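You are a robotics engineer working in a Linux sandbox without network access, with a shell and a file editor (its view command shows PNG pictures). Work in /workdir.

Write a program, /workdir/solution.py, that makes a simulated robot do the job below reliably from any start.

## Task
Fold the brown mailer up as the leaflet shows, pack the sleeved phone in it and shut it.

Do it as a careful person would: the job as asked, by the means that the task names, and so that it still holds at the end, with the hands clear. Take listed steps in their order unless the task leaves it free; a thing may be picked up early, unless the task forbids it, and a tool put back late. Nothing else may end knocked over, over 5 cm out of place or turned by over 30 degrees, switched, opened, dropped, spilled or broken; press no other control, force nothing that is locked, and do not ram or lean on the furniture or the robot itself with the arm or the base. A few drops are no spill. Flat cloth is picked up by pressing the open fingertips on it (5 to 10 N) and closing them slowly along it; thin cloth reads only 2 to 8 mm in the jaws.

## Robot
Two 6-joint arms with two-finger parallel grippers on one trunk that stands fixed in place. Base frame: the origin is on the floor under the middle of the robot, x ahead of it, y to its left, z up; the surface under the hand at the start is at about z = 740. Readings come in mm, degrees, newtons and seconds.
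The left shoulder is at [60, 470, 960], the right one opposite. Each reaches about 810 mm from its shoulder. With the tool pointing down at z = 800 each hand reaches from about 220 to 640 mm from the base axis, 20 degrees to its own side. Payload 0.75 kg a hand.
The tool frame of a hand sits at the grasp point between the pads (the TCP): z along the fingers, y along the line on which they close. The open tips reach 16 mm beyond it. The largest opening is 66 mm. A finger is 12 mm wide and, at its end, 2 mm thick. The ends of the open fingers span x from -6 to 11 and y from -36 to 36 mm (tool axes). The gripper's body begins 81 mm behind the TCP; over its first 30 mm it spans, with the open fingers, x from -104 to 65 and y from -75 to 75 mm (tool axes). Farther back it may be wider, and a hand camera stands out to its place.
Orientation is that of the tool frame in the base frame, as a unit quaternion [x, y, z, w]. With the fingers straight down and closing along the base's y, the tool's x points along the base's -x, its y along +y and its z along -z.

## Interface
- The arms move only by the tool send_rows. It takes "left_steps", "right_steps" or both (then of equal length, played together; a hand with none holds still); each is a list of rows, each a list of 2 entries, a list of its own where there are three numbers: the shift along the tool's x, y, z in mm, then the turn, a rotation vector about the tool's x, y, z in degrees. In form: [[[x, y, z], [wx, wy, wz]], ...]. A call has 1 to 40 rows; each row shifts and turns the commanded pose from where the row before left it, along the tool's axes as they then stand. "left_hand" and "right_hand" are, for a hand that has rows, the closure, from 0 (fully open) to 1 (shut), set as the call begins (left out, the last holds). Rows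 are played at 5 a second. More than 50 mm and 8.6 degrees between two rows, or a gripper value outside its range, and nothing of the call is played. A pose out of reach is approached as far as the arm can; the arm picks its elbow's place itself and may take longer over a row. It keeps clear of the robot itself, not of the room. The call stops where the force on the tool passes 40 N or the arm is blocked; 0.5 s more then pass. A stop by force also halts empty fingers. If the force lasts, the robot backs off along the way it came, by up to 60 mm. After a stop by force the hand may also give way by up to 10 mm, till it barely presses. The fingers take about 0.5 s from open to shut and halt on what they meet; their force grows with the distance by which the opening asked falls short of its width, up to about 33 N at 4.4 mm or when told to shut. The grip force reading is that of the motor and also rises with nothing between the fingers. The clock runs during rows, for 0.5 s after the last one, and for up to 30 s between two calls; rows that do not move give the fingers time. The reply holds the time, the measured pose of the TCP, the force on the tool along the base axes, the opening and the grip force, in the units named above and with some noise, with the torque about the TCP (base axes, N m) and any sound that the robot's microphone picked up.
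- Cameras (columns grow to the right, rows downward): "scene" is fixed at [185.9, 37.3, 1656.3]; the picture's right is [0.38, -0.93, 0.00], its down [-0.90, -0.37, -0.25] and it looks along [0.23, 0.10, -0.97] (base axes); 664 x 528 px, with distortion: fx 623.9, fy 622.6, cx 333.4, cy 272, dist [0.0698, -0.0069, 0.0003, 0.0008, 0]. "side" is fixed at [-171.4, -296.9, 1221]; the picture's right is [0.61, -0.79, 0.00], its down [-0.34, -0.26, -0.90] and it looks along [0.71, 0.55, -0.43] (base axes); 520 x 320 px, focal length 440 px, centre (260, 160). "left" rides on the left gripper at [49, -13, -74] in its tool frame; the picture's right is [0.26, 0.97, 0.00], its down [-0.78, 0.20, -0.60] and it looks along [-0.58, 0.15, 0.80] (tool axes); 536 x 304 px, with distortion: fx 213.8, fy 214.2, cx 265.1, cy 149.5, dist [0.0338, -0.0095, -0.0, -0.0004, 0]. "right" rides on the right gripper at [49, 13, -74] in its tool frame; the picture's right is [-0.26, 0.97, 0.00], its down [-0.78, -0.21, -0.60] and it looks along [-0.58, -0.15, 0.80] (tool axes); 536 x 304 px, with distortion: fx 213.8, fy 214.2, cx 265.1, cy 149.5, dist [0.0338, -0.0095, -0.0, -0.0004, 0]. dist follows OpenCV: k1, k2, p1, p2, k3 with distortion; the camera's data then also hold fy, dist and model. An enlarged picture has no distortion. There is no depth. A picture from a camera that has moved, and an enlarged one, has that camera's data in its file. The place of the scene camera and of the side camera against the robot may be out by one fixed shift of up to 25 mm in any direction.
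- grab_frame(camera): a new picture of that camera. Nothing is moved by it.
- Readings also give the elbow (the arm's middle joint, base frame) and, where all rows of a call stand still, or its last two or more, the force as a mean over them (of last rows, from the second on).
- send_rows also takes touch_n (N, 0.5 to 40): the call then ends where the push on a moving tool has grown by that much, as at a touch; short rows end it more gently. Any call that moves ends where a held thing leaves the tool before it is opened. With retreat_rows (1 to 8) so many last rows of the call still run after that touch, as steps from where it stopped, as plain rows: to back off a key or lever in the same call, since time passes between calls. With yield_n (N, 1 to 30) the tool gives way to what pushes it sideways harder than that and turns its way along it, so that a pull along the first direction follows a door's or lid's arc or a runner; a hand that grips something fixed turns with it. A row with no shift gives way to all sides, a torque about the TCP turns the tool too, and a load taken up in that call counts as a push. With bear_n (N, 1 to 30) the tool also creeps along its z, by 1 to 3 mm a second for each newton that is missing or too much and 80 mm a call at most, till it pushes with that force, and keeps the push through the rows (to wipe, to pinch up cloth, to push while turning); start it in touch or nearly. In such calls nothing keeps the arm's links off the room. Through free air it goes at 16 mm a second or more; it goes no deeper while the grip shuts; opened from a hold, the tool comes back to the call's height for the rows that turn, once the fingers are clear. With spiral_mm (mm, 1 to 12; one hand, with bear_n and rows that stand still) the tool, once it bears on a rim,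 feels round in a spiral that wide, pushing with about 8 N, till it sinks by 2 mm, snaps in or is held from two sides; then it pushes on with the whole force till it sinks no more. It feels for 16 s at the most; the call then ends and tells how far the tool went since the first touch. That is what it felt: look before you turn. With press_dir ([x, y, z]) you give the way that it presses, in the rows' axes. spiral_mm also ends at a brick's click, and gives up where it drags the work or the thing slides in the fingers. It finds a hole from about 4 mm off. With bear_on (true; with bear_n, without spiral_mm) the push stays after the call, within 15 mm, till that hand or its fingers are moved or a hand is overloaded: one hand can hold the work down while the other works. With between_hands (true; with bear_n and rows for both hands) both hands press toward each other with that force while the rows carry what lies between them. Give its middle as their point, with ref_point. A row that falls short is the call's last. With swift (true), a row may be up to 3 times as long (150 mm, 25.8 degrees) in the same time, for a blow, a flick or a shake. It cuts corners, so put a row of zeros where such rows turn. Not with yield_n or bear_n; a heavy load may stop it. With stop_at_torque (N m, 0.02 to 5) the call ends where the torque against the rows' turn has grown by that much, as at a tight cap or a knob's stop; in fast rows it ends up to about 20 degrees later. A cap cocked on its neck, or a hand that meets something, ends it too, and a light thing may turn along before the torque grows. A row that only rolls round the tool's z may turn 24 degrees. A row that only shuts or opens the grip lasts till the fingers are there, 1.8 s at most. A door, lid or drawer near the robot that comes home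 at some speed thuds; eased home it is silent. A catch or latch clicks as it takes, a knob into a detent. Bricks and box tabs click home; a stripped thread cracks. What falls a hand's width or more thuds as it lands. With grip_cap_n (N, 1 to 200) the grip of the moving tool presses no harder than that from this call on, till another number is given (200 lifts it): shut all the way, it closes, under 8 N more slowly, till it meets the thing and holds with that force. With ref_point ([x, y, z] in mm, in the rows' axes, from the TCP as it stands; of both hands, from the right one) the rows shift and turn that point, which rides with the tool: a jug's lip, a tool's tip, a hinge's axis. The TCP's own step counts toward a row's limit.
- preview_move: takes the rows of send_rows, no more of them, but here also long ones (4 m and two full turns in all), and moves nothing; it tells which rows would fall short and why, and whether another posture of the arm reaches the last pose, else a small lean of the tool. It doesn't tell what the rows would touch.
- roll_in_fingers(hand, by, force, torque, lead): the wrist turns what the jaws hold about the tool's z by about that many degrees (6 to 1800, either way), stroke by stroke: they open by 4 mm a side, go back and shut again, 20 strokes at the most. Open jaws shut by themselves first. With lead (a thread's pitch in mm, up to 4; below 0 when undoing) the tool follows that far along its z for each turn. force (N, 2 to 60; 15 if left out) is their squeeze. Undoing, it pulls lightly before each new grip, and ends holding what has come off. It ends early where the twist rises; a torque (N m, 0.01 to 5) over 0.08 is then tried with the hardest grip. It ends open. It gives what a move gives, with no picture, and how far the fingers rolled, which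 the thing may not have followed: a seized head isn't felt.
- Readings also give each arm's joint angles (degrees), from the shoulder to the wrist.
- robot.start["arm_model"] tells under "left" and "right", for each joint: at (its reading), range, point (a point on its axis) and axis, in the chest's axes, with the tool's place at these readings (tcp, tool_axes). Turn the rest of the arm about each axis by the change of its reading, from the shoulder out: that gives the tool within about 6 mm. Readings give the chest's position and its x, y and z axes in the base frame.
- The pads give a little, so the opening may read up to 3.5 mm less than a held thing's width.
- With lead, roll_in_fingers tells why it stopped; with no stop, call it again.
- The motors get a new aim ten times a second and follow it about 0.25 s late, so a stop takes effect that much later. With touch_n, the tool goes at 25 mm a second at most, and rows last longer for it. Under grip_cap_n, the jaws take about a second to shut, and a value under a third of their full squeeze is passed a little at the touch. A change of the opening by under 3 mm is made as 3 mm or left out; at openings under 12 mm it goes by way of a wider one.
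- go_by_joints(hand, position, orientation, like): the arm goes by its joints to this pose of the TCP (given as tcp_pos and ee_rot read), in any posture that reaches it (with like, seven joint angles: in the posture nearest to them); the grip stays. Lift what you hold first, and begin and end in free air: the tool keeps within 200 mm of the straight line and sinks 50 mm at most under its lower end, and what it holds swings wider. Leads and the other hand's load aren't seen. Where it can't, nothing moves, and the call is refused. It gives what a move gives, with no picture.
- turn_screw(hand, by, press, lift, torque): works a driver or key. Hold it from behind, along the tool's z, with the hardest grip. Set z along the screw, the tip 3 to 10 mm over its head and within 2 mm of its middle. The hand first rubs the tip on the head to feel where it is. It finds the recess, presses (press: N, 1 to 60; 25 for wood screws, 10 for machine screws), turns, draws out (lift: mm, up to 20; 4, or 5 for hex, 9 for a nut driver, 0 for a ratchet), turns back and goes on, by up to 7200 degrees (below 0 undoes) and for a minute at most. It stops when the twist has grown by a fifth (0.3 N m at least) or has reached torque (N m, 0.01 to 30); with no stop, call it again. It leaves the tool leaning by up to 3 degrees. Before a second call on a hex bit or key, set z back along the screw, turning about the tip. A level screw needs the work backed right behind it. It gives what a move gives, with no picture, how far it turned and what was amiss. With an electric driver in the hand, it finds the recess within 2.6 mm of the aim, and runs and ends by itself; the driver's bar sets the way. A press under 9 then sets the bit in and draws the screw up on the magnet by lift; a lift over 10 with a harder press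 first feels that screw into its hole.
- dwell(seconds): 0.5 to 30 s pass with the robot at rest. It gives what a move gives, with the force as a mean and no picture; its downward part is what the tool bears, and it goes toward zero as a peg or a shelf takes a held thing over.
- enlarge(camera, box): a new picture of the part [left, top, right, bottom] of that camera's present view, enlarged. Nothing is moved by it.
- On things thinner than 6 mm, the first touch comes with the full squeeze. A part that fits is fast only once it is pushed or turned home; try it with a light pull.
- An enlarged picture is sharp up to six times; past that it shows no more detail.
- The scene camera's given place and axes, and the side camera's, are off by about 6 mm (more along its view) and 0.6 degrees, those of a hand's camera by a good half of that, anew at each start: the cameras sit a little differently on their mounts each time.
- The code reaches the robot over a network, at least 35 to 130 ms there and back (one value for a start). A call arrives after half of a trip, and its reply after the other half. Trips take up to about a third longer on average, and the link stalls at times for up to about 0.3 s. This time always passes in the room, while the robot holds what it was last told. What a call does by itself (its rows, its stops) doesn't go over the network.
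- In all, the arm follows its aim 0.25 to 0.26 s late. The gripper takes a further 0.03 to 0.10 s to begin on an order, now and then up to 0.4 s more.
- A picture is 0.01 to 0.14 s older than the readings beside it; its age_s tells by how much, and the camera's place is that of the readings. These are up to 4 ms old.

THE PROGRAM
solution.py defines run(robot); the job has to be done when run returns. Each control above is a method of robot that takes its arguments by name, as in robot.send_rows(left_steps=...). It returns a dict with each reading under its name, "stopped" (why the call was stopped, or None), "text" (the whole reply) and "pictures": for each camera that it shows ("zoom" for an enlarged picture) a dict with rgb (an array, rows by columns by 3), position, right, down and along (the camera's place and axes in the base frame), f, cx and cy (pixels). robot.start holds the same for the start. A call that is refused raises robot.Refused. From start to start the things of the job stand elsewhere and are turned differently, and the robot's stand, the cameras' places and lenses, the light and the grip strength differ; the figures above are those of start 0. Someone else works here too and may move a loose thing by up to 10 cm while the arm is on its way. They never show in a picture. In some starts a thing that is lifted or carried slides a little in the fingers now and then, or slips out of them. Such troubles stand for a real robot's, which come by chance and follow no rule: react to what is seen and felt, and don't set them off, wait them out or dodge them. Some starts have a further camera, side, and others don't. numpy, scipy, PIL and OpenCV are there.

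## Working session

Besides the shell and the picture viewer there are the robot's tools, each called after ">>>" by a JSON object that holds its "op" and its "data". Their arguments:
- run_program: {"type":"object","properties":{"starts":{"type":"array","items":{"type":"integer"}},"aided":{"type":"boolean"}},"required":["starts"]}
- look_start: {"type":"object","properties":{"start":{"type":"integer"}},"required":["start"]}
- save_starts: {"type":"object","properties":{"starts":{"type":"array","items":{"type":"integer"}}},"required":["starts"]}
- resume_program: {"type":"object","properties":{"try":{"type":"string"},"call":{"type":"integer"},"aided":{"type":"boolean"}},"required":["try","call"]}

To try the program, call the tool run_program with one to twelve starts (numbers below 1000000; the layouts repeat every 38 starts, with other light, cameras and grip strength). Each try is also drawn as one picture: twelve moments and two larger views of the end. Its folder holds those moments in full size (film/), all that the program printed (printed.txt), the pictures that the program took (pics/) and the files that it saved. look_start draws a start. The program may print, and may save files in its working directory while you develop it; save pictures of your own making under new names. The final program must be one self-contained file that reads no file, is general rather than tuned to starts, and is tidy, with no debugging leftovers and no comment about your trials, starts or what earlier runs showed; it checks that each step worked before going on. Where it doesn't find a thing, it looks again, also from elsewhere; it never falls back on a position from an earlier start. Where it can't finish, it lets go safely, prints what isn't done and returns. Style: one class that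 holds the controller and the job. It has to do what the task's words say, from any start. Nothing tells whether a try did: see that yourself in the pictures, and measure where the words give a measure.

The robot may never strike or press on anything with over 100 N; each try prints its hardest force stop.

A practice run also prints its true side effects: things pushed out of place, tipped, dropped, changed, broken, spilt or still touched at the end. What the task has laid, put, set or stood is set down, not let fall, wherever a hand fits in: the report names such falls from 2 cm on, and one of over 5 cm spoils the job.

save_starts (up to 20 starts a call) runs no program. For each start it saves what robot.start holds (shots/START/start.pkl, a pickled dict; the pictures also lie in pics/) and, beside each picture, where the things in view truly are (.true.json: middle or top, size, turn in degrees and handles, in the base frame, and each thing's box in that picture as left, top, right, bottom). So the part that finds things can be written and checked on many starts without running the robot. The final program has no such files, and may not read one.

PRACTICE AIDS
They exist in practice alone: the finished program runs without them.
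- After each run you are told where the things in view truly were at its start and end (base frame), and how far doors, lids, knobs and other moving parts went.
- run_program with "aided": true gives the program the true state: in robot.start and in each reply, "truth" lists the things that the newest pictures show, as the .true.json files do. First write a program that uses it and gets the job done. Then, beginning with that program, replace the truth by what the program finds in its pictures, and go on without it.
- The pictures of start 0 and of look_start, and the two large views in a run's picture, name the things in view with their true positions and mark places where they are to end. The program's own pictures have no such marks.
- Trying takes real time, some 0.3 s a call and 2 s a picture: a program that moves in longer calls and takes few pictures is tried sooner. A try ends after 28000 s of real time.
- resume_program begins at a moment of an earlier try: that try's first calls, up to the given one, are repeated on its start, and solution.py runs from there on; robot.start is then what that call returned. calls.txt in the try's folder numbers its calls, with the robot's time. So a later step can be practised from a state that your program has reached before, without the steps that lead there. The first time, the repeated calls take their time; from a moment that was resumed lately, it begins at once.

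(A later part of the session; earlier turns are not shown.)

```bash
cd /workdir; cat src/e_ops.py
```

```text
    # ------------------------------------------------------------ handling the mailer

    def at(self, position, axes, point=TIP):
        """Tool pose from a position and axes in the mailer's frame."""
        return self.box @ place(position, axes, point)

    def along(self, vector):
        return self.box[:3, :3] @ np.asarray(vector, float)

    def hold(self, hand, x, y, axes, opening=OPEN, force=14, up=50, z=CARD):
        """Hold the card down with both fingertips."""
        corners = [np.array([u, v * (opening / 2 + 2), 16]) for u in (-2.5, 9.5) for v in (-1, 1)]
        low = min((axes @ corner)[2] for corner in corners)
        self.contact[hand] = np.mean([corner for corner in corners if (axes @ corner)[2] < low + .1], axis=0)
        target = self.at((x, y, z), axes, self.contact[hand])
        self.enter(hand, pose((0, 0, up)) @ target, opening)
        self.press(hand, target, force)

    def hold_side(self, hand, force=14):
        """Hold the mailer down by the side flap next to a hand, be it flat or latched."""
        s = -SIDE[hand]
        x, z = (88, 47.6) if f'{hand} outer' in self.fixed else (112, CARD)
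        self.hold(hand, s * x, 0, aim(90 + s * 90, 45), 40, force, z=z)

    def keep_clear(self, poses, angles):
        """Poses of the mailer, shifted to keep its raised parts off the robot's stand and all of it off the
        leaflet. Where it is too narrow between the two, they are taken to a lane farther left."""
        def limits(box):
            x, y, z = apply(box, outline).T
            most = (np.interp(y, ACROSS, self.far) + .5 * (z - TABLE) - x).min() - 10
            return (STAND[0] - 4 - x[z > TABLE + 20]).max(initial=-200), most

        def aside(lane):
            return [pose((0, max(0, lane - box[1, 3]), 0)) @ box for box in poses]

        def cost(lane):
            return lane + 20 * max(0, *(least - most for least, most in map(limits, aside(lane))))

        outline = carried(frame_stack(np.eye(4), angles)[RIM_PANEL], RIM_POINT)
        poses = aside(min(range(LANE, round(min(LANE, *(box[1, 3] for box in poses))) - 11, -10), key=cost))
        return [pose((max(least, min(0, most)), 0, 0)) @ box for box, (least, most) in zip(poses, map(limits, poses))]

    def route(self, goal):
        """Poses that turn the mailer about its middle on its way to a goal."""
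        middle = pose(BLANK_MIDDLE)
        poses = self.keep_clear([p @ inv(middle) for p in between(self.box @ middle, goal @ middle)], self.angle)
        return [self.box] + [p for a, b in zip([self.box] + poses, poses + [goal]) if not near(a, b, 1, .2)
                             for p in between(a, b, 12, 4)[1:]]

    def finger_track(self, hand, spot, route):
        """Tool poses that keep the fingertips on a spot of the blank along a route, and the room they leave."""
        def track(lean, boxes):
            places = [(apply(box, spot), wrap(yaw_of(box) - yaw_of(route[len(route) // 2]))) for box in boxes]
            return [place(position, upright(hand, position, heading, lean)) for position, heading in places]

        probes = [route[i] for i in np.linspace(0, len(route) - 1, 4).astype(int)]
        rooms = {lean: min(12, self.room(hand, track(lean, probes))) for lean in (8, 16, 26, 36)}
        lean = max(rooms, key=rooms.get)
        return (lambda: track(lean, route)), rooms[lean]

    def slide_blank(self, goal):
        """Drag the flat blank with both hands toward a goal, as far as one hold allows."""
        def usable(hand, route):
            return [spot for spot in spots if min(apply(box, spot)[0] for box in route) > self.edge + 20
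                    and self.finger_track(hand, spot, route)[1] > 5]

        def drag(holds):
            self.drag({hand: self.finger_track(hand, spot, route)[0]() for hand, spot in holds})

        inside = cv2.erode(np.uint8(BLANK > 0), np.ones((57, 57), np.uint8), borderValue=0)
        spots = [(x, y, CARD) for x in range(-168, 169, 28) for y in range(-84, 226, 28)
                 if inside[2 * (y + BLANK_CORNER[1]), 2 * (x + BLANK_CORNER[0])]]
        whole, turn = self.route(goal), abs(wrap(yaw_of(goal) - yaw_of(self.box)))
        for part in np.array([1, .7, .4, .2]) * min(1, 75 / max(1, turn)):
            route = whole[:max(2, round(part * len(whole)))]
            middle = route[len(route) // 2]
            pairs = [(apply(middle, pair[0]) - apply(middle, pair[1]), pair)
                     for pair in itertools.product(*(usable(hand, route) for hand in HANDS))]
            pairs = [(min(gap[1], 280) - .5 * abs(gap[0]), pair) for gap, pair in pairs if gap[1] > 200]
            if pairs:
                return drag(zip(HANDS, max(pairs)[1]))
        route = self.route(pose(apply(goal, BLANK_MIDDLE) - apply(self.box, BLANK_MIDDLE)) @ self.box)
        choices = [(norm(spot - BLANK_MIDDLE), (hand, spot)) for hand in HANDS for spot in usable(hand, route)]
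        if not choices:
            raise Trouble('the blank is out of reach')
        drag([min(choices)[1]])

    def tow(self, route):
        """Drag the mailer along a route with a hand on each of its side flaps."""
        tracks = {}
        for hand in HANDS:
            s = -SIDE[hand]
            spot = (s * 88, -6, 52) if f'{hand} outer' in self.fixed else (s * 112, -6, 7)
            tracks[hand] = max(([box @ place(spot, aim(90 + s * turn, 44)) for box in route] for turn in (90, 110, 130)),
                               key=lambda track: min(4, self.room(hand, track)))
        self.drag(tracks, 9, 0)

    def drag(self, tracks, force=7, opening=12):
        """Press on the mailer and slide it, each hand along its track, to the end or till a fingertip drops off."""
        for hand, track in tracks.items():
            self.contact[hand] = TIP
            self.enter(hand, pose((0, 0, 30)) @ track[0], opening, out=50, up=60)
            self.press(hand, track[0], force)
        for first in range(0, len(track) - 1, 6):
            commands, heights = {}, {hand: apply(self.where(hand), TIP)[2] for hand in tracks}
            for hand, track in tracks.items():
                lift = pose((0, 0, heights[hand] - apply(track[first], TIP)[2]))
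                poses = [lift @ target for target in track[first:first + 7]]
                moves = np.diff([p[:3, 3] for p in poses], axis=0)
                forces = [force * (.6 * move / max(1, norm(move)) - (0, 0, 1)) for move in moves]
                path = [self.solve(hand, p) for p in poses[1:]]
                commands[hand] = self.commands(hand, path + path[-1:], forces + forces[-1:])
            self.send(commands)
            if any(apply(self.where(hand), TIP)[2] < heights[hand] - 2 for hand in tracks):
                break
        self.dbg('dragged', 'left')
        self.dbg('dragged', 'right')
        for hand in tracks:
            self.gate[hand] = pose((0, 50 * SIDE[hand], 90)) @ self.wanted(hand)
            self.leave(hand, up=25)

    def flap_tool(self, crease, inward, roll):
        """For a flap on a crease: a function from (inward distance, height, dip, finger point) to a tool
        pose with the jaws across the crease, and the sign of the outer finger."""
        axis = np.array([cos(inward), sin(inward), 0])
        outer = -np.sign(aim(inward, 90, roll)[:, 1] @ axis)
        return (lambda a, z, dip, point: self.at(np.array([*crease, z]) + a * axis, aim(inward, dip, roll), point)), outer

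    def pry(self, hand, crease, inward, roll, reach):
        """Pinch a flat flap between its edge and a fingertip behind its crease, and tip it up off the table.
        The hand first rocks from one fingertip to the other, to feel how it has both of them down."""
        def tilt(angle):
            return place(pivot, tool(0, 0, 90 + angle, TIP)[:3, :3], self.contact[hand])

        def heights():
            return apply(self.where(hand), [fingertip(finger, opening) for finger in (-outer, outer)])[:, 2]

        tool, outer = self.flap_tool(crease, inward, roll)
        opening = reach + 11
        self.contact[hand] = fingertip(-outer, opening)
        start = tool(4, CARD, 91, self.contact[hand])
        self.enter(hand, pose((0, 0, 30)) @ start, opening, out=60)
        self.press(hand, start, 16)
        self.dbg('pressed', hand)
        pivot, inner_height = apply(self.wanted(hand), self.contact[hand]), heights()[0]
        self.follow(hand, [pose((0, 0, opening * sin(max(0, -4 - a)))) @ tilt(a) for a in steps(1, -8, 1.5)])
        touch_heights, level = (inner_height, heights()[1]), -8
        for _ in range(2):
            level -= math.degrees((np.diff(heights() - touch_heights)[0] + .2) / opening)
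            self.glide(hand, tilt(level), 2, 1)
        self.stay(hand, 9, force=self.along((3 * cos(inward), 3 * sin(inward), -20)), grip=reach - 12, grip_cap_n=10.5)
        self.dbg('pinched', hand)
        width = self.reply[hand + '_opening']
        if width < reach - 8:
            raise Trouble('the fingers missed the edge of the flap')
        self.contact[hand] = fingertip(-outer, width)
        self.follow(hand, [tilt(a) for a in steps(level, level + 3, .3)])
        self.dbg('lifted', hand)
        last = level + 3
        for angle, seconds in ((23, 4), (31, 9)):
            ahead = [a for a in steps(last, angle + level, .6) if self.room(hand, [tilt(a)]) > 1]
            if ahead and self.reply[hand + '_gripper_force'] > 3:
                self.follow(hand, [tilt(a) for a in ahead])
                self.dbg('lifted', hand)
                self.wait(seconds)
                last = ahead[-1]
        self.dbg('held', hand)
        self.follow(hand, [tilt(a) for a in steps(last, last / 2, 2)])
        self.goal[hand] = self.joints(hand)
        self.stay(hand, 3, force=(0, 0, -2))
        self.stay(hand, 3, force=(0, 0, 3), grip=opening, grip_cap_n=200)
        self.force[hand] = np.zeros(3)
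        self.shift(hand, -40 * self.wanted(hand)[:3, 2], 10)
        self.leave(hand)

    def bend(self, hand, poses, forces, calls, **options):
        """Follow poses against a load, in several calls, and make up for the arm's give after each."""
        extra = np.zeros(3)
        for part in np.array_split(np.arange(len(poses)), calls):
            self.follow(hand, [pose(extra) @ poses[i] for i in part], [forces[i] for i in part], **options)
            point = self.contact[hand]
            extra = np.clip(extra + .7 * (apply(poses[part[-1]], point) - apply(self.where(hand), point)), -10, 10)
            self.dbg('bend', hand)
        return extra

    def raise_flap(self, hand, crease, inward, axes, edge, first, last, force, opening=30, overlap=7, further=None):
        """Get a finger behind the edge of a flap and carry the flap round its crease."""
        way = np.array([cos(inward), sin(inward), 0])
        outer = -np.sign(axes[:, 1] @ (way + (0, 0, 1)))
        dip = math.degrees(math.atan2(-outer * axes[:, 1] @ way, -outer * axes[2, 1]))
        self.contact[hand] = point = fingertip(outer, opening)

        def at(angle):
            slope = max(angle, dip)
            a, z = edge(angle) - MID * np.array([sin(angle), cos(angle)])
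            tip = min(overlap, (z - 4.5) / sin(dip))
            return self.at(np.array([*crease, z - tip * sin(slope)]) + (a + tip * cos(slope)) * way, axes, point)

        start, axis = at(first), self.along(way)
        size = max(3, 250 / norm(edge(0)))
        self.enter(hand, pose(-40 * axis + (0, 0, 15 + overlap)) @ start, opening, out=30)
        self.glide(hand, pose(-40 * axis + (0, 0, 7)) @ start, 8)
        way_in = line(self.wanted(hand), start, 4, 1)
        self.bend(hand, way_in, [np.zeros(3)] * len(way_in), 3, touch_n=20)
        self.dbg('under', hand)
        angles = steps(first, last, size)
        forces = [force * min(1, (a - first) / 12) * (sin(a) * axis + (0, 0, cos(a))) for a in angles]
        extra = self.bend(hand, [at(a) for a in angles], forces, 4)
        self.follow(hand, [pose(extra) @ at(last)])
        self.dbg('there', hand)
        way_back = further() if further else []
        self.wait(12)
        self.dbg('held', hand)
        self.stay(hand, 3, force=(0, 0, 0))
        for target in way_back + [at(last)]:
            self.glide(hand, target, 8, 3)
        angles = steps(last, max(first, .5 * last), size)
        self.follow(hand, [at(a) for a in angles], [np.zeros(3)] * len(angles))
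        self.shift(hand, -15 * axis + (0, 0, 10))
        self.dbg('off', hand)
        self.shift(hand, (0, 0, 15 + overlap))
        self.gate[hand] = pose((0, 60 * SIDE[hand], 60)) @ self.wanted(hand)
        self.leave(hand)

    def grip_track(self, hand, spot, azimuth, route):
        """Tool poses that hold a thing by a wall, at a spot in its frame, along a route, and the room they leave."""
        def tool(thing, heading, lean):
            position = apply(thing, spot)
            return place(position, upright(hand, position, yaw_of(thing) + heading, lean))

        tracks = [[tool(thing, azimuth + turn, lean) for thing in route] for lean in (0, 6, 12) for turn in (0, 180)]
        return max(((track, min(12, self.room(hand, track))) for track in tracks), key=lambda way: way[1])

    def carry(self, hand, track, squeeze=15, opening=30):
        """Take a thing by a wall and slide it along a track."""
        self.enter(hand, pose((0, 0, 50)) @ track[0], opening, out=60, up=50)
        self.glide(hand, track[0], 10)
        self.stay(hand, 7, grip=0, grip_cap_n=squeeze)
        self.dbg('gripped', hand)
        self.follow(hand, track)
        self.stay(hand, 4, grip=opening - 6, grip_cap_n=200)
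        self.shift(hand, (0, 0, 50), 12)
        self.gate[hand] = pose((0, 80 * SIDE[hand], 50)) @ self.wanted(hand)
        self.leave(hand)

    def frame(self, name, **angles):
        """The frame of a panel, with some creases at other angles than they now have."""
        return panel_frames(self.box, {**self.angle, **angles})[name]

    def push_round(self, hand, name, spot, axes, last, force, finger=0, opening=0):
        """Push a flap round its crease, past where it is to stand, and let it spring back."""
        def at(angle):
            return touching(self.frame(name, **{name: angle}), spot, self.box[:3, :3] @ axes(angle), finger, opening)

        first = self.angle[name]
        start = at(first - 17)
        self.contact[hand] = fingertip(finger, opening)
        self.enter(hand, pose(-45 * start[:3, 2]) @ start, 2 * opening, out=60, up=50)
        self.glide(hand, start, 10, touch_n=20)
        self.stay(hand, 3, grip=opening)
        angles = steps(first - 17, last, 6)
        forces = [force * np.clip((a - first) / 30, 0, 1) * self.frame(name, **{name: a})[:3, 2] for a in angles]
        extra = self.bend(hand, [at(a) for a in angles], forces, 4)
        self.follow(hand, [pose(extra) @ at(last)])
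        self.wait(10)
        self.dbg('held', hand)
        angles = steps(last, .47 * last, 6)
        self.follow(hand, [at(a) for a in angles], [np.zeros(3)] * len(angles))
        self.shift(hand, -45 * self.wanted(hand)[:3, 2])
        self.dbg('off', hand)
        self.gate[hand] = pose((0, 60 * SIDE[hand], 50)) @ self.wanted(hand)
        self.leave(hand)

    def fold_front_ear(self, hand):
        """Straddle the ear and push it low down, so that the wall is not tipped in and the ear does not dig in."""
        s = -SIDE[hand]
        axes = lambda a: leaning(s * np.interp(a, (10, 80), (0, 8)), np.interp(a, (50, 120), (-6, 0)),
                                 -90 - s * np.interp(a, (-90, -40, 10, 80), (150, 90, 90, 0)))
        self.push_round(hand, f'{hand} front ear', (s * 128, -65, 0), axes, 147, 2, s, 24)

    def fold_back_ear(self, hand):
        s = -SIDE[hand]
        axes = lambda a: leaning(s * 44, np.interp(a, (100, 150), (0, -10)), -90)
        self.push_round(hand, f'{hand} back ear', (s * 128, 70, 0), axes, 148, 2)

    def lid_edge(self, back):
        return span((45, 104.5, 39), (back, self.angle['lid'], self.angle['tuck']))

    def raise_back(self, hand, force):
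        """Carry the back wall over by the edge of the lid, then bear on the wall itself."""
        axes = aim(-5, 58)

        def bear():
            stops = [touching(self.frame(name, back=136), (-10, y, 0), self.box[:3, :3] @ axes) for name, y in (('lid', 170), ('back', 93))]
            for stop in stops:
                way = line(self.wanted(hand), stop, 6, 1)
                self.bend(hand, way, [np.array([0, 0, -2.])] * len(way), 3)
            self.goal[hand] = self.joints(hand)
            self.stay(hand, 5, force=force * self.along((0, -.35, -.94)))
            self.dbg('borne', hand)
            return stops[::-1]

        self.raise_flap(hand, (-10, 54), -90, axes, self.lid_edge, self.angle['back'], 134, 1.5, 0, 22, bear)

    def raise_side(self, hand):
        """Carry a side flap up against the ears and over, and set its top crease under the back of a finger."""
        s = -SIDE[hand]
        _, top, inner = loose = [self.angle[f'{hand} {name}'] for name in ('outer', 'top', 'inner')]
        shapes = np.array([loose, (90, top + 8, inner + 6), (90, max(60, top + 9), max(45, inner + 7))])
        totals = shapes.sum(1)
        edge = lambda total: span((45, 6.9, 42.2), [np.interp(total, totals, crease) for crease in shapes.T])
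        axes = lambda lean: leaning(s * lean, 0, -90 + s * 10)

        def bear():
            self.contact[hand] = point = np.array([3.5, -np.sign(axes(52)[2, 1]) * 25.4, -6])
            way = line(self.wanted(hand), self.at((s * 86.5, -14, 49), axes(52), point), 3, 2)
            self.bend(hand, way, [self.along((-s * 2, 0, -8))] * len(way), 2)
            self.goal[hand] = self.joints(hand)
            self.stay(hand, 5, force=self.along((-s * 4, 0, -23)))
            self.dbg('borne', hand)
            return []

        self.raise_flap(hand, (s * 93.2, -14), 90 + s * 90, axes(42), edge, totals[0], totals[2], 3.5, overlap=16, further=bear)

    def roll_over(self, hand):
        """Roll the top of a side flap over the ears, till the double wall stands between the fingers."""
        s = -SIDE[hand]
        inward = self.along((-s, 0, 0))
        inner = np.sign(leaning(0, 0, -90)[0, 1] * -s)
        loose = np.array([self.angle[f'{hand} {name}'] for name in ('outer', 'top', 'inner')])
        first = min(200, loose.sum())
        shapes = np.array([loose, np.minimum(90, loose + (205 - first) * np.array([.45, .4, .15])), (90, 90, 52), (90, 90, 90)])
        shape = lambda total: [np.interp(total, (first, 205, 232, 270), crease) for crease in shapes.T]

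        def touch(total):
            return span((45, 6.9, np.interp(total, (215, 245), (24, 36))), shape(total)) - MID * np.array([sin(total), cos(total)])

        def at(total, lean=22, opening=48):
            a, z = touch(total)
            return self.at((s * (93.2 - a), -8, z), leaning(s * lean, -7, -90), fingertip(inner, opening))

        self.contact[hand] = fingertip(inner, 48)
        self.enter(hand, pose(-22 * inward + (0, 0, 30)) @ at(first), 48, out=30, up=40)
        self.glide(hand, pose(22 * (-sin(first) * inward - (0, 0, cos(first)))) @ at(first), 8)
        self.glide(hand, at(first), 6)
        angles = steps(first, 205, 6)
        forces = [4 * min(1, 1.3 * (a - first) / (205 - first)) * (sin(a) * inward + (0, 0, cos(a))) for a in angles]
        self.bend(hand, [at(a) for a in angles], forces, 3)
        for total, lean, down in ((205, 20, 4), (218, 16, 4), (232, 10, 4), (245, 0, 3)):
            a, z = touch(total)
            opening = max((a - wall[0] + MID) * cos(lean) + (z - wall[1]) * sin(lean)
                          for wall in (span((r,), shape(total)[:1]) for r in (z - 28 * sin(lean), 45)))
            self.force[hand] = (90 - shapes[1, 0]) / 8 * inward - (0, 0, down)
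            self.glide(hand, at(total, lean, opening), 3, 2, grip=opening + 2)
            self.dbg(f'roll {total}', hand)

    def astride(self, hand, lean=0, z=15):
        """Tool pose with a side wall between the fingers."""
        s = -SIDE[hand]
        return self.at((s * (90.5 - .2 * abs(lean)), -8, z), leaning(s * lean, -7, -90))

    def pinch_wall(self, hand):
        """Pinch a double wall. Its tabs rub over the base, so the hand rocks to lift the inner wall along;
        once they are over their slots, the fingers ease off and stroke the wall down."""
        self.contact[hand] = TIP
        self.force[hand] = np.zeros(3)
        for squeeze in (15, 18, 22, 28):
            self.glide(hand, self.astride(hand, -5, 14), 2, 2, grip=0, grip_cap_n=8)
            self.dbg('leant', hand)
            self.stay(hand, 5, grip=0, grip_cap_n=squeeze)
            self.dbg('pinched', hand)
            self.glide(hand, self.astride(hand, 6, 16), 1, 1)
            self.dbg('rocked', hand)
            if self.reply[hand + '_opening'] < 11.5:
                break
        else:
            raise Trouble('the double wall did not close')
        self.glide(hand, self.astride(hand, -3), 1, 1, grip=0, grip_cap_n=16)
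        self.dbg('back', hand)
        for squeeze in (12, 9):
            self.stay(hand, 10, force=(0, 0, -18), grip=0, grip_cap_n=squeeze)
            self.dbg('pulled', hand)
        self.goal[hand] = self.joints(hand)
        self.stay(hand, 4, force=(0, 0, 0), grip=26, grip_cap_n=200)
        self.dbg('opened', hand)
        self.shift(hand, (0, 0, 58), 12)

    def seat_tabs(self, hand):
        """Press the top of a double wall flat, and along it till both of its tabs have clicked."""
        s = -SIDE[hand]
        for y in (-4, 16, -26):
            top = self.at((s * 86.7, y, 49), leaning(s * 2, -14 - .3 * max(y, 0), -90))
            self.glide(hand, pose((0, 0, 18)) @ top, grip=0)
            self.press(hand, top, 14)
            self.stay(hand, 6, force=(0, 0, -22))
            self.dbg('pressed', hand)
            self.stay(hand, 3, force=(0, 0, 0))
            self.shift(hand, (0, 0, 18), 12)
            self.dbg('seated', hand)
            if self.clicks >= 2:
                break
        self.gate[hand] = pose((0, 80 * SIDE[hand], 60)) @ top
        self.leave(hand)
```

```bash
cd /workdir; cat src/f_lid.py src/g_job.py src/z_tail.py
```

```text
    # ------------------------------------------------------------ packing and shutting

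    def pack(self, hand, phone):
        """Take the phone by its long sides and lay it in the mailer."""
        s = -SIDE[hand]
        grip = place(apply(phone, (0, 0, -2)), aim(s * ((s * yaw_of(phone) + 90) % 180), 90))
        self.contact[hand] = TIP
        self.enter(hand, pose((0, 0, 40)) @ grip, OPEN, out=0, up=60)
        way_down = line(self.wanted(hand), grip, 5, 1)
        self.bend(hand, way_down, [np.zeros(3)] * len(way_down), 3, touch_n=20)
        self.stay(hand, 7, grip=0, grip_cap_n=20)
        self.dbg('gripped', hand)
        if not 49 < self.reply[hand + '_opening'] < 62:
            raise Trouble('the fingers missed the phone')
        self.force[hand] = np.array([0, 0, 2.])
        at = lambda x, y, z: self.at((x, y, z), leaning(0, -13, 90 + s * 90))
        try:
            for stop in (pose((0, 0, 28)) @ grip, at(s * 190, -22, 44), at(s * 190, -22, 77), at(0, -19, 77), at(0, -17, 56)):
                self.glide(hand, stop, 16, 5, loaded=True)
                self.dbg('carried', hand)
                if self.reply[hand + '_opening'] < 45:
                    raise Trouble('the phone slipped out of the fingers')
            way_down = line(self.wanted(hand), at(0, 2, 20), 4, 1)
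            self.bend(hand, way_down, [self.force[hand]] * len(way_down), 3, loaded=True)
        except Trouble:
            if self.reply[hand + '_opening'] > 45:           # set the phone down on what is under it
                self.shift(hand, (0, 0, TABLE + 12 - apply(self.where(hand), TIP)[2]), 4, loaded=True, touch_n=12)
            raise
        self.dbg('down', hand)
        self.stay(hand, 3, force=(0, 0, -3), loaded=True)
        self.dbg('set', hand)
        self.stay(hand, 4, force=(0, 0, 0), grip=OPEN, grip_cap_n=200)
        self.dbg('open', hand)
        self.glide(hand, at(0, 0, 36), 5)
        self.glide(hand, at(0, -22, 66), 8)
        self.glide(hand, at(s * 200, -30, 100))
        self.gate[hand] = None
        self.leave(hand)

    def clamp_lid(self, hand):
        """Hold the upright lid by its top and bear down on it, so that the mailer cannot turn."""
        s, lid = -SIDE[hand], self.frame('lid')
        axes = lid[:3, :3] @ rot(-90) @ leaning(s * 35, 0, 90 + s * 90)
        target = place(apply(lid, (-s * 8, 200, MID)), axes)
        self.contact[hand] = TIP
        self.enter(hand, pose(-60 * axes[:, 2]) @ target, 40, out=60, up=30)
        self.glide(hand, target, 10)
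        self.stay(hand, 5, grip=0)
        self.goal[hand] = self.joints(hand)
        self.stay(hand, force=(0, 0, -14))

    def unclamp(self, hand):
        self.stay(hand, 3, force=(0, 0, 0))
        self.stay(hand, 4, grip=40)
        self.shift(hand, -60 * self.wanted(hand)[:3, 2], 15)
        self.leave(hand)

    def fold_wing(self, hand):
        s = -SIDE[hand]
        axes = lambda a: leaning(s * 52, np.interp(a, (0, 90, 160), (12, 0, -12)), -90)
        self.push_round(hand, f'{hand} wing', (s * 109, 168, 0), axes, 158, 4)

    def bend_tuck(self, hand, last):
        """Pinch the end of the tuck flap and turn it about its crease while the lid stands upright."""
        s, first = -SIDE[hand], self.angle['tuck']
        at = lambda angle: self.frame('tuck', tuck=angle) @ place((s * 57, 224, MID), aim(-90 - s * 68, 0, -s * 90))
        self.contact[hand] = TIP
        self.enter(hand, at(first) @ pose((0, 0, -50)), 44, out=60, up=30)
        self.glide(hand, at(first), 10)
        self.stay(hand, 5, grip=0)
        self.dbg('pinched', hand)
        if self.reply[hand + '_opening'] < .8:
            raise Trouble('the fingers missed the tuck flap')
        angles = steps(first, last, 4)
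        self.follow(hand, [at(a) for a in angles], [(0, 0, -4)] * len(angles))
        self.wait(12)
        self.dbg('held', hand)
        self.follow(hand, [at(a) for a in steps(last, .6 * last, 5)])
        self.stay(hand, force=(0, 0, 0), grip=16)
        self.shift(hand, -50 * self.wanted(hand)[:3, 2], 12)
        self.dbg('off', hand)
        self.gate[hand] = pose((0, 60 * SIDE[hand], 40)) @ self.wanted(hand)
        self.leave(hand)

    def lower_lid(self, hand):
        """Bring the lid well down, with its corner between the fingertips."""
        s, first, opening = -SIDE[hand], self.angle['lid'], 18
        heading = 90 + s * 90
        self.contact[hand] = point = fingertip(-np.sign(aim(heading, 90)[1, 1]), opening)

        def at(lid):
            axes = leaning(s * 16, np.interp(lid, (30, 64), (0, -6)), heading)
            return place(apply(self.frame('tuck', lid=lid), (0, 214.5, 2)), self.box[:3, :3] @ axes, point)

        self.enter(hand, pose((0, 0, 30)) @ at(first), opening, out=60, up=20)
        angles = steps(first, 64, 3)
        forces = [self.along((0, -np.interp(a, (10, 35), (2.5, 0)), -np.interp(a, (10, 45), (8, 3)))) for a in angles]
        self.glide(hand, pose((0, 0, -1)) @ at(first), 4)
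        self.stay(hand, force=forces[0])
        self.dbg('bend', hand)
        self.bend(hand, [at(a) for a in angles], forces, 5)
        self.wait(10)
        self.dbg('held', hand)
        angles = steps(64, 32, 4)
        self.follow(hand, [at(a) for a in angles], [np.zeros(3)] * len(angles))
        self.shift(hand, (0, 0, 25))
        self.leave(hand)

    def hold_hinge(self, hand):
        """Bear on the lowered lid next to its hinge."""
        s = -SIDE[hand]
        lid = max(48, self.angle['lid'])
        x, y, z = apply(inv(self.box) @ self.frame('lid', lid=lid), (s * 34, np.interp(self.angle['lid'], (40, 53), (107, 103.5)), 0))
        self.hold(hand, x, y, leaning(s * 47, 0, 90 + s * 90), 0, 5, z=z)
        self.stay(hand, force=self.along((0, -4, -16)))
        self.dbg('backed', hand)

    def tuck_in(self, hand):
        """Straddle the corner of the lid: one finger pushes the tuck flap in, the other the lid down."""
        s, other = -SIDE[hand], OTHER[hand]
        lid, tuck, opening = self.angle['lid'], self.angle['tuck'], 40
        if lid > 66:
            raise Trouble('the lid is too low for its flap to swing in')
        heading = 90 + s * 90
        front = -np.sign(aim(heading, 90)[1, 1])
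        axes = lambda lid: self.box[:3, :3] @ leaning(s * 10, -np.interp(lid, (64, 76, 90), (14, 23, 25)), heading)

        def lead(*stages):
            poses, forces = [], []
            for start, end in zip(np.array(stages), np.array(stages[1:])):
                for t in steps(0, 1, 1 / (abs(end - start) / (3, 5)).max()):
                    a, b = start + (end - start) * t
                    frame = self.frame('tuck', lid=a, tuck=b)
                    poses.append(place(apply(frame, (0, 228.5, -.5)), axes(a), fingertip(front, opening)))
                    forces.append(max(0, b - tuck) * .13 * frame[:3, 2] - (0, 0, 2 * (a > 60)))
            return poses, forces

        poses, forces = lead((lid, tuck - 25), (lid, tuck), (max(lid, 54), tuck + 8))
        self.contact[hand] = fingertip(front, opening)
        self.enter(hand, pose((0, 0, 25)) @ poses[0], opening, out=60, up=30)
        self.glide(hand, poses[0], 8)
        self.bend(hand, poses, forces, 2)
        self.bend(hand, *lead((max(lid, 54), tuck + 8), (max(lid, 59), 90), (63, 107), (72, 105), (76, 100)), 6)
        self.contact[hand] = fingertip(-front, opening)
        on_lid = lambda a, y: place(apply(self.frame('lid', lid=a), (0, y, 0)), axes(a), self.contact[hand])
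        poses = [on_lid(76, y) for y in (171, 175, 179, 183)] + [on_lid(a, 183) for a in steps(76, 92, 2)]
        self.bend(hand, poses, [np.array([0, 0, -3.])] * len(poses), 3)
        self.goal[hand] = self.joints(hand)
        self.stay(hand, force=(0, 0, -10))
        self.dbg('pressed', hand)
        self.leave(other, up=20)
        self.wait(10)
        self.dbg('shut', hand)
        self.leave(hand, up=40)

    # ------------------------------------------------------------ the job

    def attempt(self, what, done, step, look, tries=6):
        """Repeat a step, and look at its result, till it has worked."""
        for number in range(tries):
            if done():
                return
            if number:
                print(f'{what}: once more')
            try:
                step()
            except (Trouble, self.robot.Refused) as trouble:
                print(f'{what}: {trouble}')
                self.withdraw()
            look()
        if not done():
            raise Trouble(f'could not {what}')

    def fold(self, what, creases, least, step, dragged=()):
        """Bend some creases till their angles add up to enough; others may be dragged along."""
        self.attempt(what, lambda: sum(self.angle[name] for name in creases) >= least, step,
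                     lambda: self.look(*creases, *dragged))

    def station(self, x, y, mm=14, degrees=5):
        """Bring the mailer to a place where its lid points away from the robot."""
        def step():
            route, wall = self.route(goal), inv(self.box) @ self.frame('front')
            rightward = wrap(yaw_of(self.box) + 90) > 30 or y < self.box[1, 3] - 20
            for hand in HANDS[::-1] if rightward else HANDS:
                track, room = self.grip_track(hand, apply(wall, (-SIDE[hand] * 30, -78, MID)), 0, route)
                if room > 0 and self.angle['lid'] < 25:
                    self.carry(hand, track)
                    break
            else:
                self.tow(route)
            self.box = goal

        goal, = self.keep_clear([on_table(x, y, -90)], self.angle)
        self.attempt('move the mailer', lambda: near(self.box, goal, mm, degrees), step, self.look)

    def carry_tray(self, goal, avoid):
        """Slide the tray by a side of its rim that is well away from some points."""
        def merit(grip):
            spot = apply(self.tray, grip[0])
            return min(norm(avoid[:, :2] - spot[:2], axis=1).min(), 40) + grip[1] / 6 - .05 * spot[1]

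        grips = [((x * 63, y * 93, 5.5), 90 * abs(x)) for x, y in ((1, 0), (-1, 0), (0, 1), (0, -1))]
        self.carry('right', self.grip_track('right', *max(grips, key=merit), between(self.tray, goal))[0], 30, 24)

    def park_tray(self):
        """Slide the tray aside, out of the way of the flaps."""
        def goal():
            width = apply(self.tray, TRAY)[:, 1].max() - self.tray[1, 3]
            return on_table(np.clip(self.tray[0, 3], 360, 400), min(self.tray[1, 3], -222 - width), yaw_of(self.tray))

        def step():
            self.find_phone()
            if not self.tray_moved:
                self.tray_place = self.tray
            edge = [(x, y, 0) for x in (-28, 0, 28) for y in np.linspace(-63, 63, 9)]
            self.carry_tray(goal(), np.vstack([apply(self.phone, edge), apply(self.box, RIM_POINT)]))
            self.tray_moved = True

        self.find_tray()
        self.tray_place = self.tray
        self.attempt('slide the tray aside', lambda: near(self.tray, goal(), 14, 14), step, self.find_tray)

    def prepare(self):
        """Learn the room and the arms, clear the middle of the table and lay the blank there, its lid to the left."""
        for hand in sorted(HANDS, key=lambda hand: -SIDE[hand] * self.where(hand)[1, 3]):
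            self.jump(hand, self.rest_pose(hand))
        self.survey()
        self.find_limits()
        self.park_tray()
        self.find_blank()
        goal, = self.keep_clear([on_table(345, 8, 0)], {'front': 90})
        self.attempt('lay the blank ready', lambda: near(self.box, goal, 12, 4), lambda: self.slide_blank(goal),
                     self.find_blank, 16)
        self.survey()

    def raise_walls(self):
        """Stand the front and back walls up. The tuck flap is tipped up too, as a handle for the back wall."""
        def front():
            self.hold('left', 0, 0, aim(-90, 45))
            self.raise_flap('right', (-25, -54), 90, aim(90, 48, 90), lambda a: span((45,), (a,)),
                            self.angle['front'], 145, 6.2)
            self.leave('left', 20)

        def back_half():
            self.hold('right', 0, 8, aim(90, 55))
            self.raise_flap('left', (0, 54), -90, aim(-90, 48, -90), self.lid_edge,
                            self.angle['back'], 90, 1.6, overlap=20)
            self.leave('right', 20)

        def back():
            self.station(318, np.clip(self.box[1, 3], 70, LANE), 12, 4)
            self.hold('right', 118, -6, aim(180, 43), 18)
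            self.raise_back('left', min(26, next(forces)))
            self.leave('right', 10)

        def lift():
            self.pry('left' if self.box[1, 3] > 45 else 'right', (-45, -54), 90, 90, 45)

        forces = itertools.count(17, 3)
        self.fold('lift the front wall', ['front'], 8, lift)
        self.fold('lift the tuck flap', ['tuck'], 8, lambda: self.pry('left', (0, 203.5), -90, -90, 39))
        self.fold('raise the front wall', ['front'], 78, front, ['left front ear', 'right front ear'])
        self.fold('lift the back wall', ['back'], 30, back_half)
        self.fold('raise the back wall', ['back'], 83, back, ['left back ear', 'right back ear'])

    def fold_ears(self):
        def step():
            self.station(368, 15, 16, 6)
            self.hold_side(OTHER[hand])
            push(hand)
            self.leave(OTHER[hand], 10)

        for hand in HANDS[::-1]:
            for end, push in (('back', self.fold_back_ear), ('front', self.fold_front_ear)):
                ear = f'{hand} {end} ear'
                self.angle[ear] = min(self.angle[ear], 0)   # raising a wall only bends its ears outward
                self.fold(f'fold the {ear}', [ear], 72, step)

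    def fold_side(self, hand):
        """Stand a side flap up, roll it over the ears and latch its tabs in the base."""
        s, other = -SIDE[hand], OTHER[hand]
        names = [f'{hand} {part}' for part in ('outer', 'top', 'inner')]

        def lift():
            self.station(350, 20 + s * 20)
            self.pry(hand, (s * 145.1, -8), 90 + s * 90, -s * 90, 42.2)

        def stand():
            self.station(350, 20 + s * 20, 20, 6)
            self.hold(other, -s * 32, -8, leaning(-s * 22, -5, -90), 0)
            self.raise_side(hand)
            self.leave(other, 10)

        def stand_up():
            self.fold(f'lift the {hand} side flap', names, 8, lift)
            self.fold(f'raise the {hand} side wall', names, 85, stand)

        def latch():
            stand_up()
            self.station(350, 20 + s * 20, 20, 6)
            self.hold_side(other)
            if self.angle[names[0]] < 80:
                self.clicks = 0
                self.roll_over(hand)
            else:
                self.enter(hand, self.astride(hand, z=65), 34, out=60, up=30)
                self.glide(hand, self.astride(hand), 8)
            self.pinch_wall(hand)
            self.seat_tabs(hand)
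            self.leave(other, 10)

        def press_home():
            self.hold_side(hand, 20)
            self.leave(hand, 10)
            pressed.append(hand)

        stand_up()
        self.attempt(f'latch the {hand} side wall', lambda: self.angle[names[0]] >= 80 and self.clicks >= 2, latch,
                     lambda: self.look(*names))
        latched, pressed = names + [f'{hand} front ear', f'{hand} back ear'], []
        self.angle.update(dict.fromkeys(latched, 90))
        self.fixed.update(latched)
        self.attempt(f'press the {hand} side wall home', lambda: pressed, press_home, self.look)

    def fold_sides(self):
        for hand in HANDS[::-1]:
            self.fold_side(hand)

    def pack_phone(self):
        def inside():
            return (abs(apply(inv(self.box), self.phone[:3, 3])[:2]) < (30, 28)).all()

        def step():
            self.station(365, -5)
            self.find_phone(170)
            self.pack('right', self.phone @ pose((0, 0, 16)))

        def look():
            self.look()
            self.find_phone()

        self.find_phone()
        self.attempt('pack the phone', inside, step, look)

    def shut_lid(self):
        """Bend the wings and the tuck flap of the lid, and shut it with all three inside."""
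        def wing():
            self.station(365, 0, 25, 8)
            self.clamp_lid(OTHER[hand])
            self.fold_wing(hand)
            self.unclamp(OTHER[hand])

        def bend():
            self.station(370, -8, 14, 6)
            self.bend_tuck('right', next(angles))

        def lower():
            self.station(370, -8, 18, 7)
            self.lower_lid('right')

        def shut():
            self.station(366, -8, 30, 12)
            self.hold_hinge('left')
            self.look('lid')
            self.tuck_in('right')

        angles = itertools.count(94, 4)
        for hand in HANDS:
            self.fold(f'bend the {hand} wing', [f'{hand} wing'], 78, wing)
        self.look('tuck', 'lid')
        self.fold('bend the tuck flap', ['tuck'], 41, bend, ['lid'])
        self.fold('lower the lid', ['lid'], 28, lower)
        self.fold('shut the lid', ['lid'], 86, shut, ['tuck'])

    def return_tray(self):
        """Slide the mailer out of the tray's place, and the tray back."""
        def make_room():
            goal = on_table(self.box[0, 3], clear + 15, yaw_of(self.box))
            self.drag({'left': self.finger_track('left', (0, 0, 47), between(self.box, goal))[0]()}, 10)
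            self.box = goal

        def home():
            half_turns = round((yaw_of(self.tray) - yaw_of(self.tray_place)) / 180)
            return self.tray_place @ pose(turn=rot(z=180 * half_turns))

        clear = apply(self.tray_place, TRAY)[:, 1].max() + 140
        self.attempt('slide the mailer aside', lambda: self.box[1, 3] > clear, make_room, self.look)
        self.find_tray()
        self.attempt('slide the tray back', lambda: near(self.tray, home(), 14, 14),
                     lambda: self.carry_tray(home(), self.box[None, :3, 3]), self.find_tray)

    def run(self):
        stages = {'make room for the work': self.prepare,
                  'raise the front and back walls': self.raise_walls,
                  'fold the ears in': self.fold_ears,
                  'latch the side walls': self.fold_sides,
                  'pack the phone': self.pack_phone,
                  'shut the lid': self.shut_lid,
                  'put the tray back': self.return_tray}
        try:
            for what, stage in list(stages.items()):
                stage()
                del stages[what]
            print('The phone is packed and the mailer is shut.')
        except Exception as trouble:
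            print(f'Gave up: {trouble}. Not done: {", ".join(stages)}.')
            self.withdraw()


def run(robot):
    MailerJob(robot).run()
```

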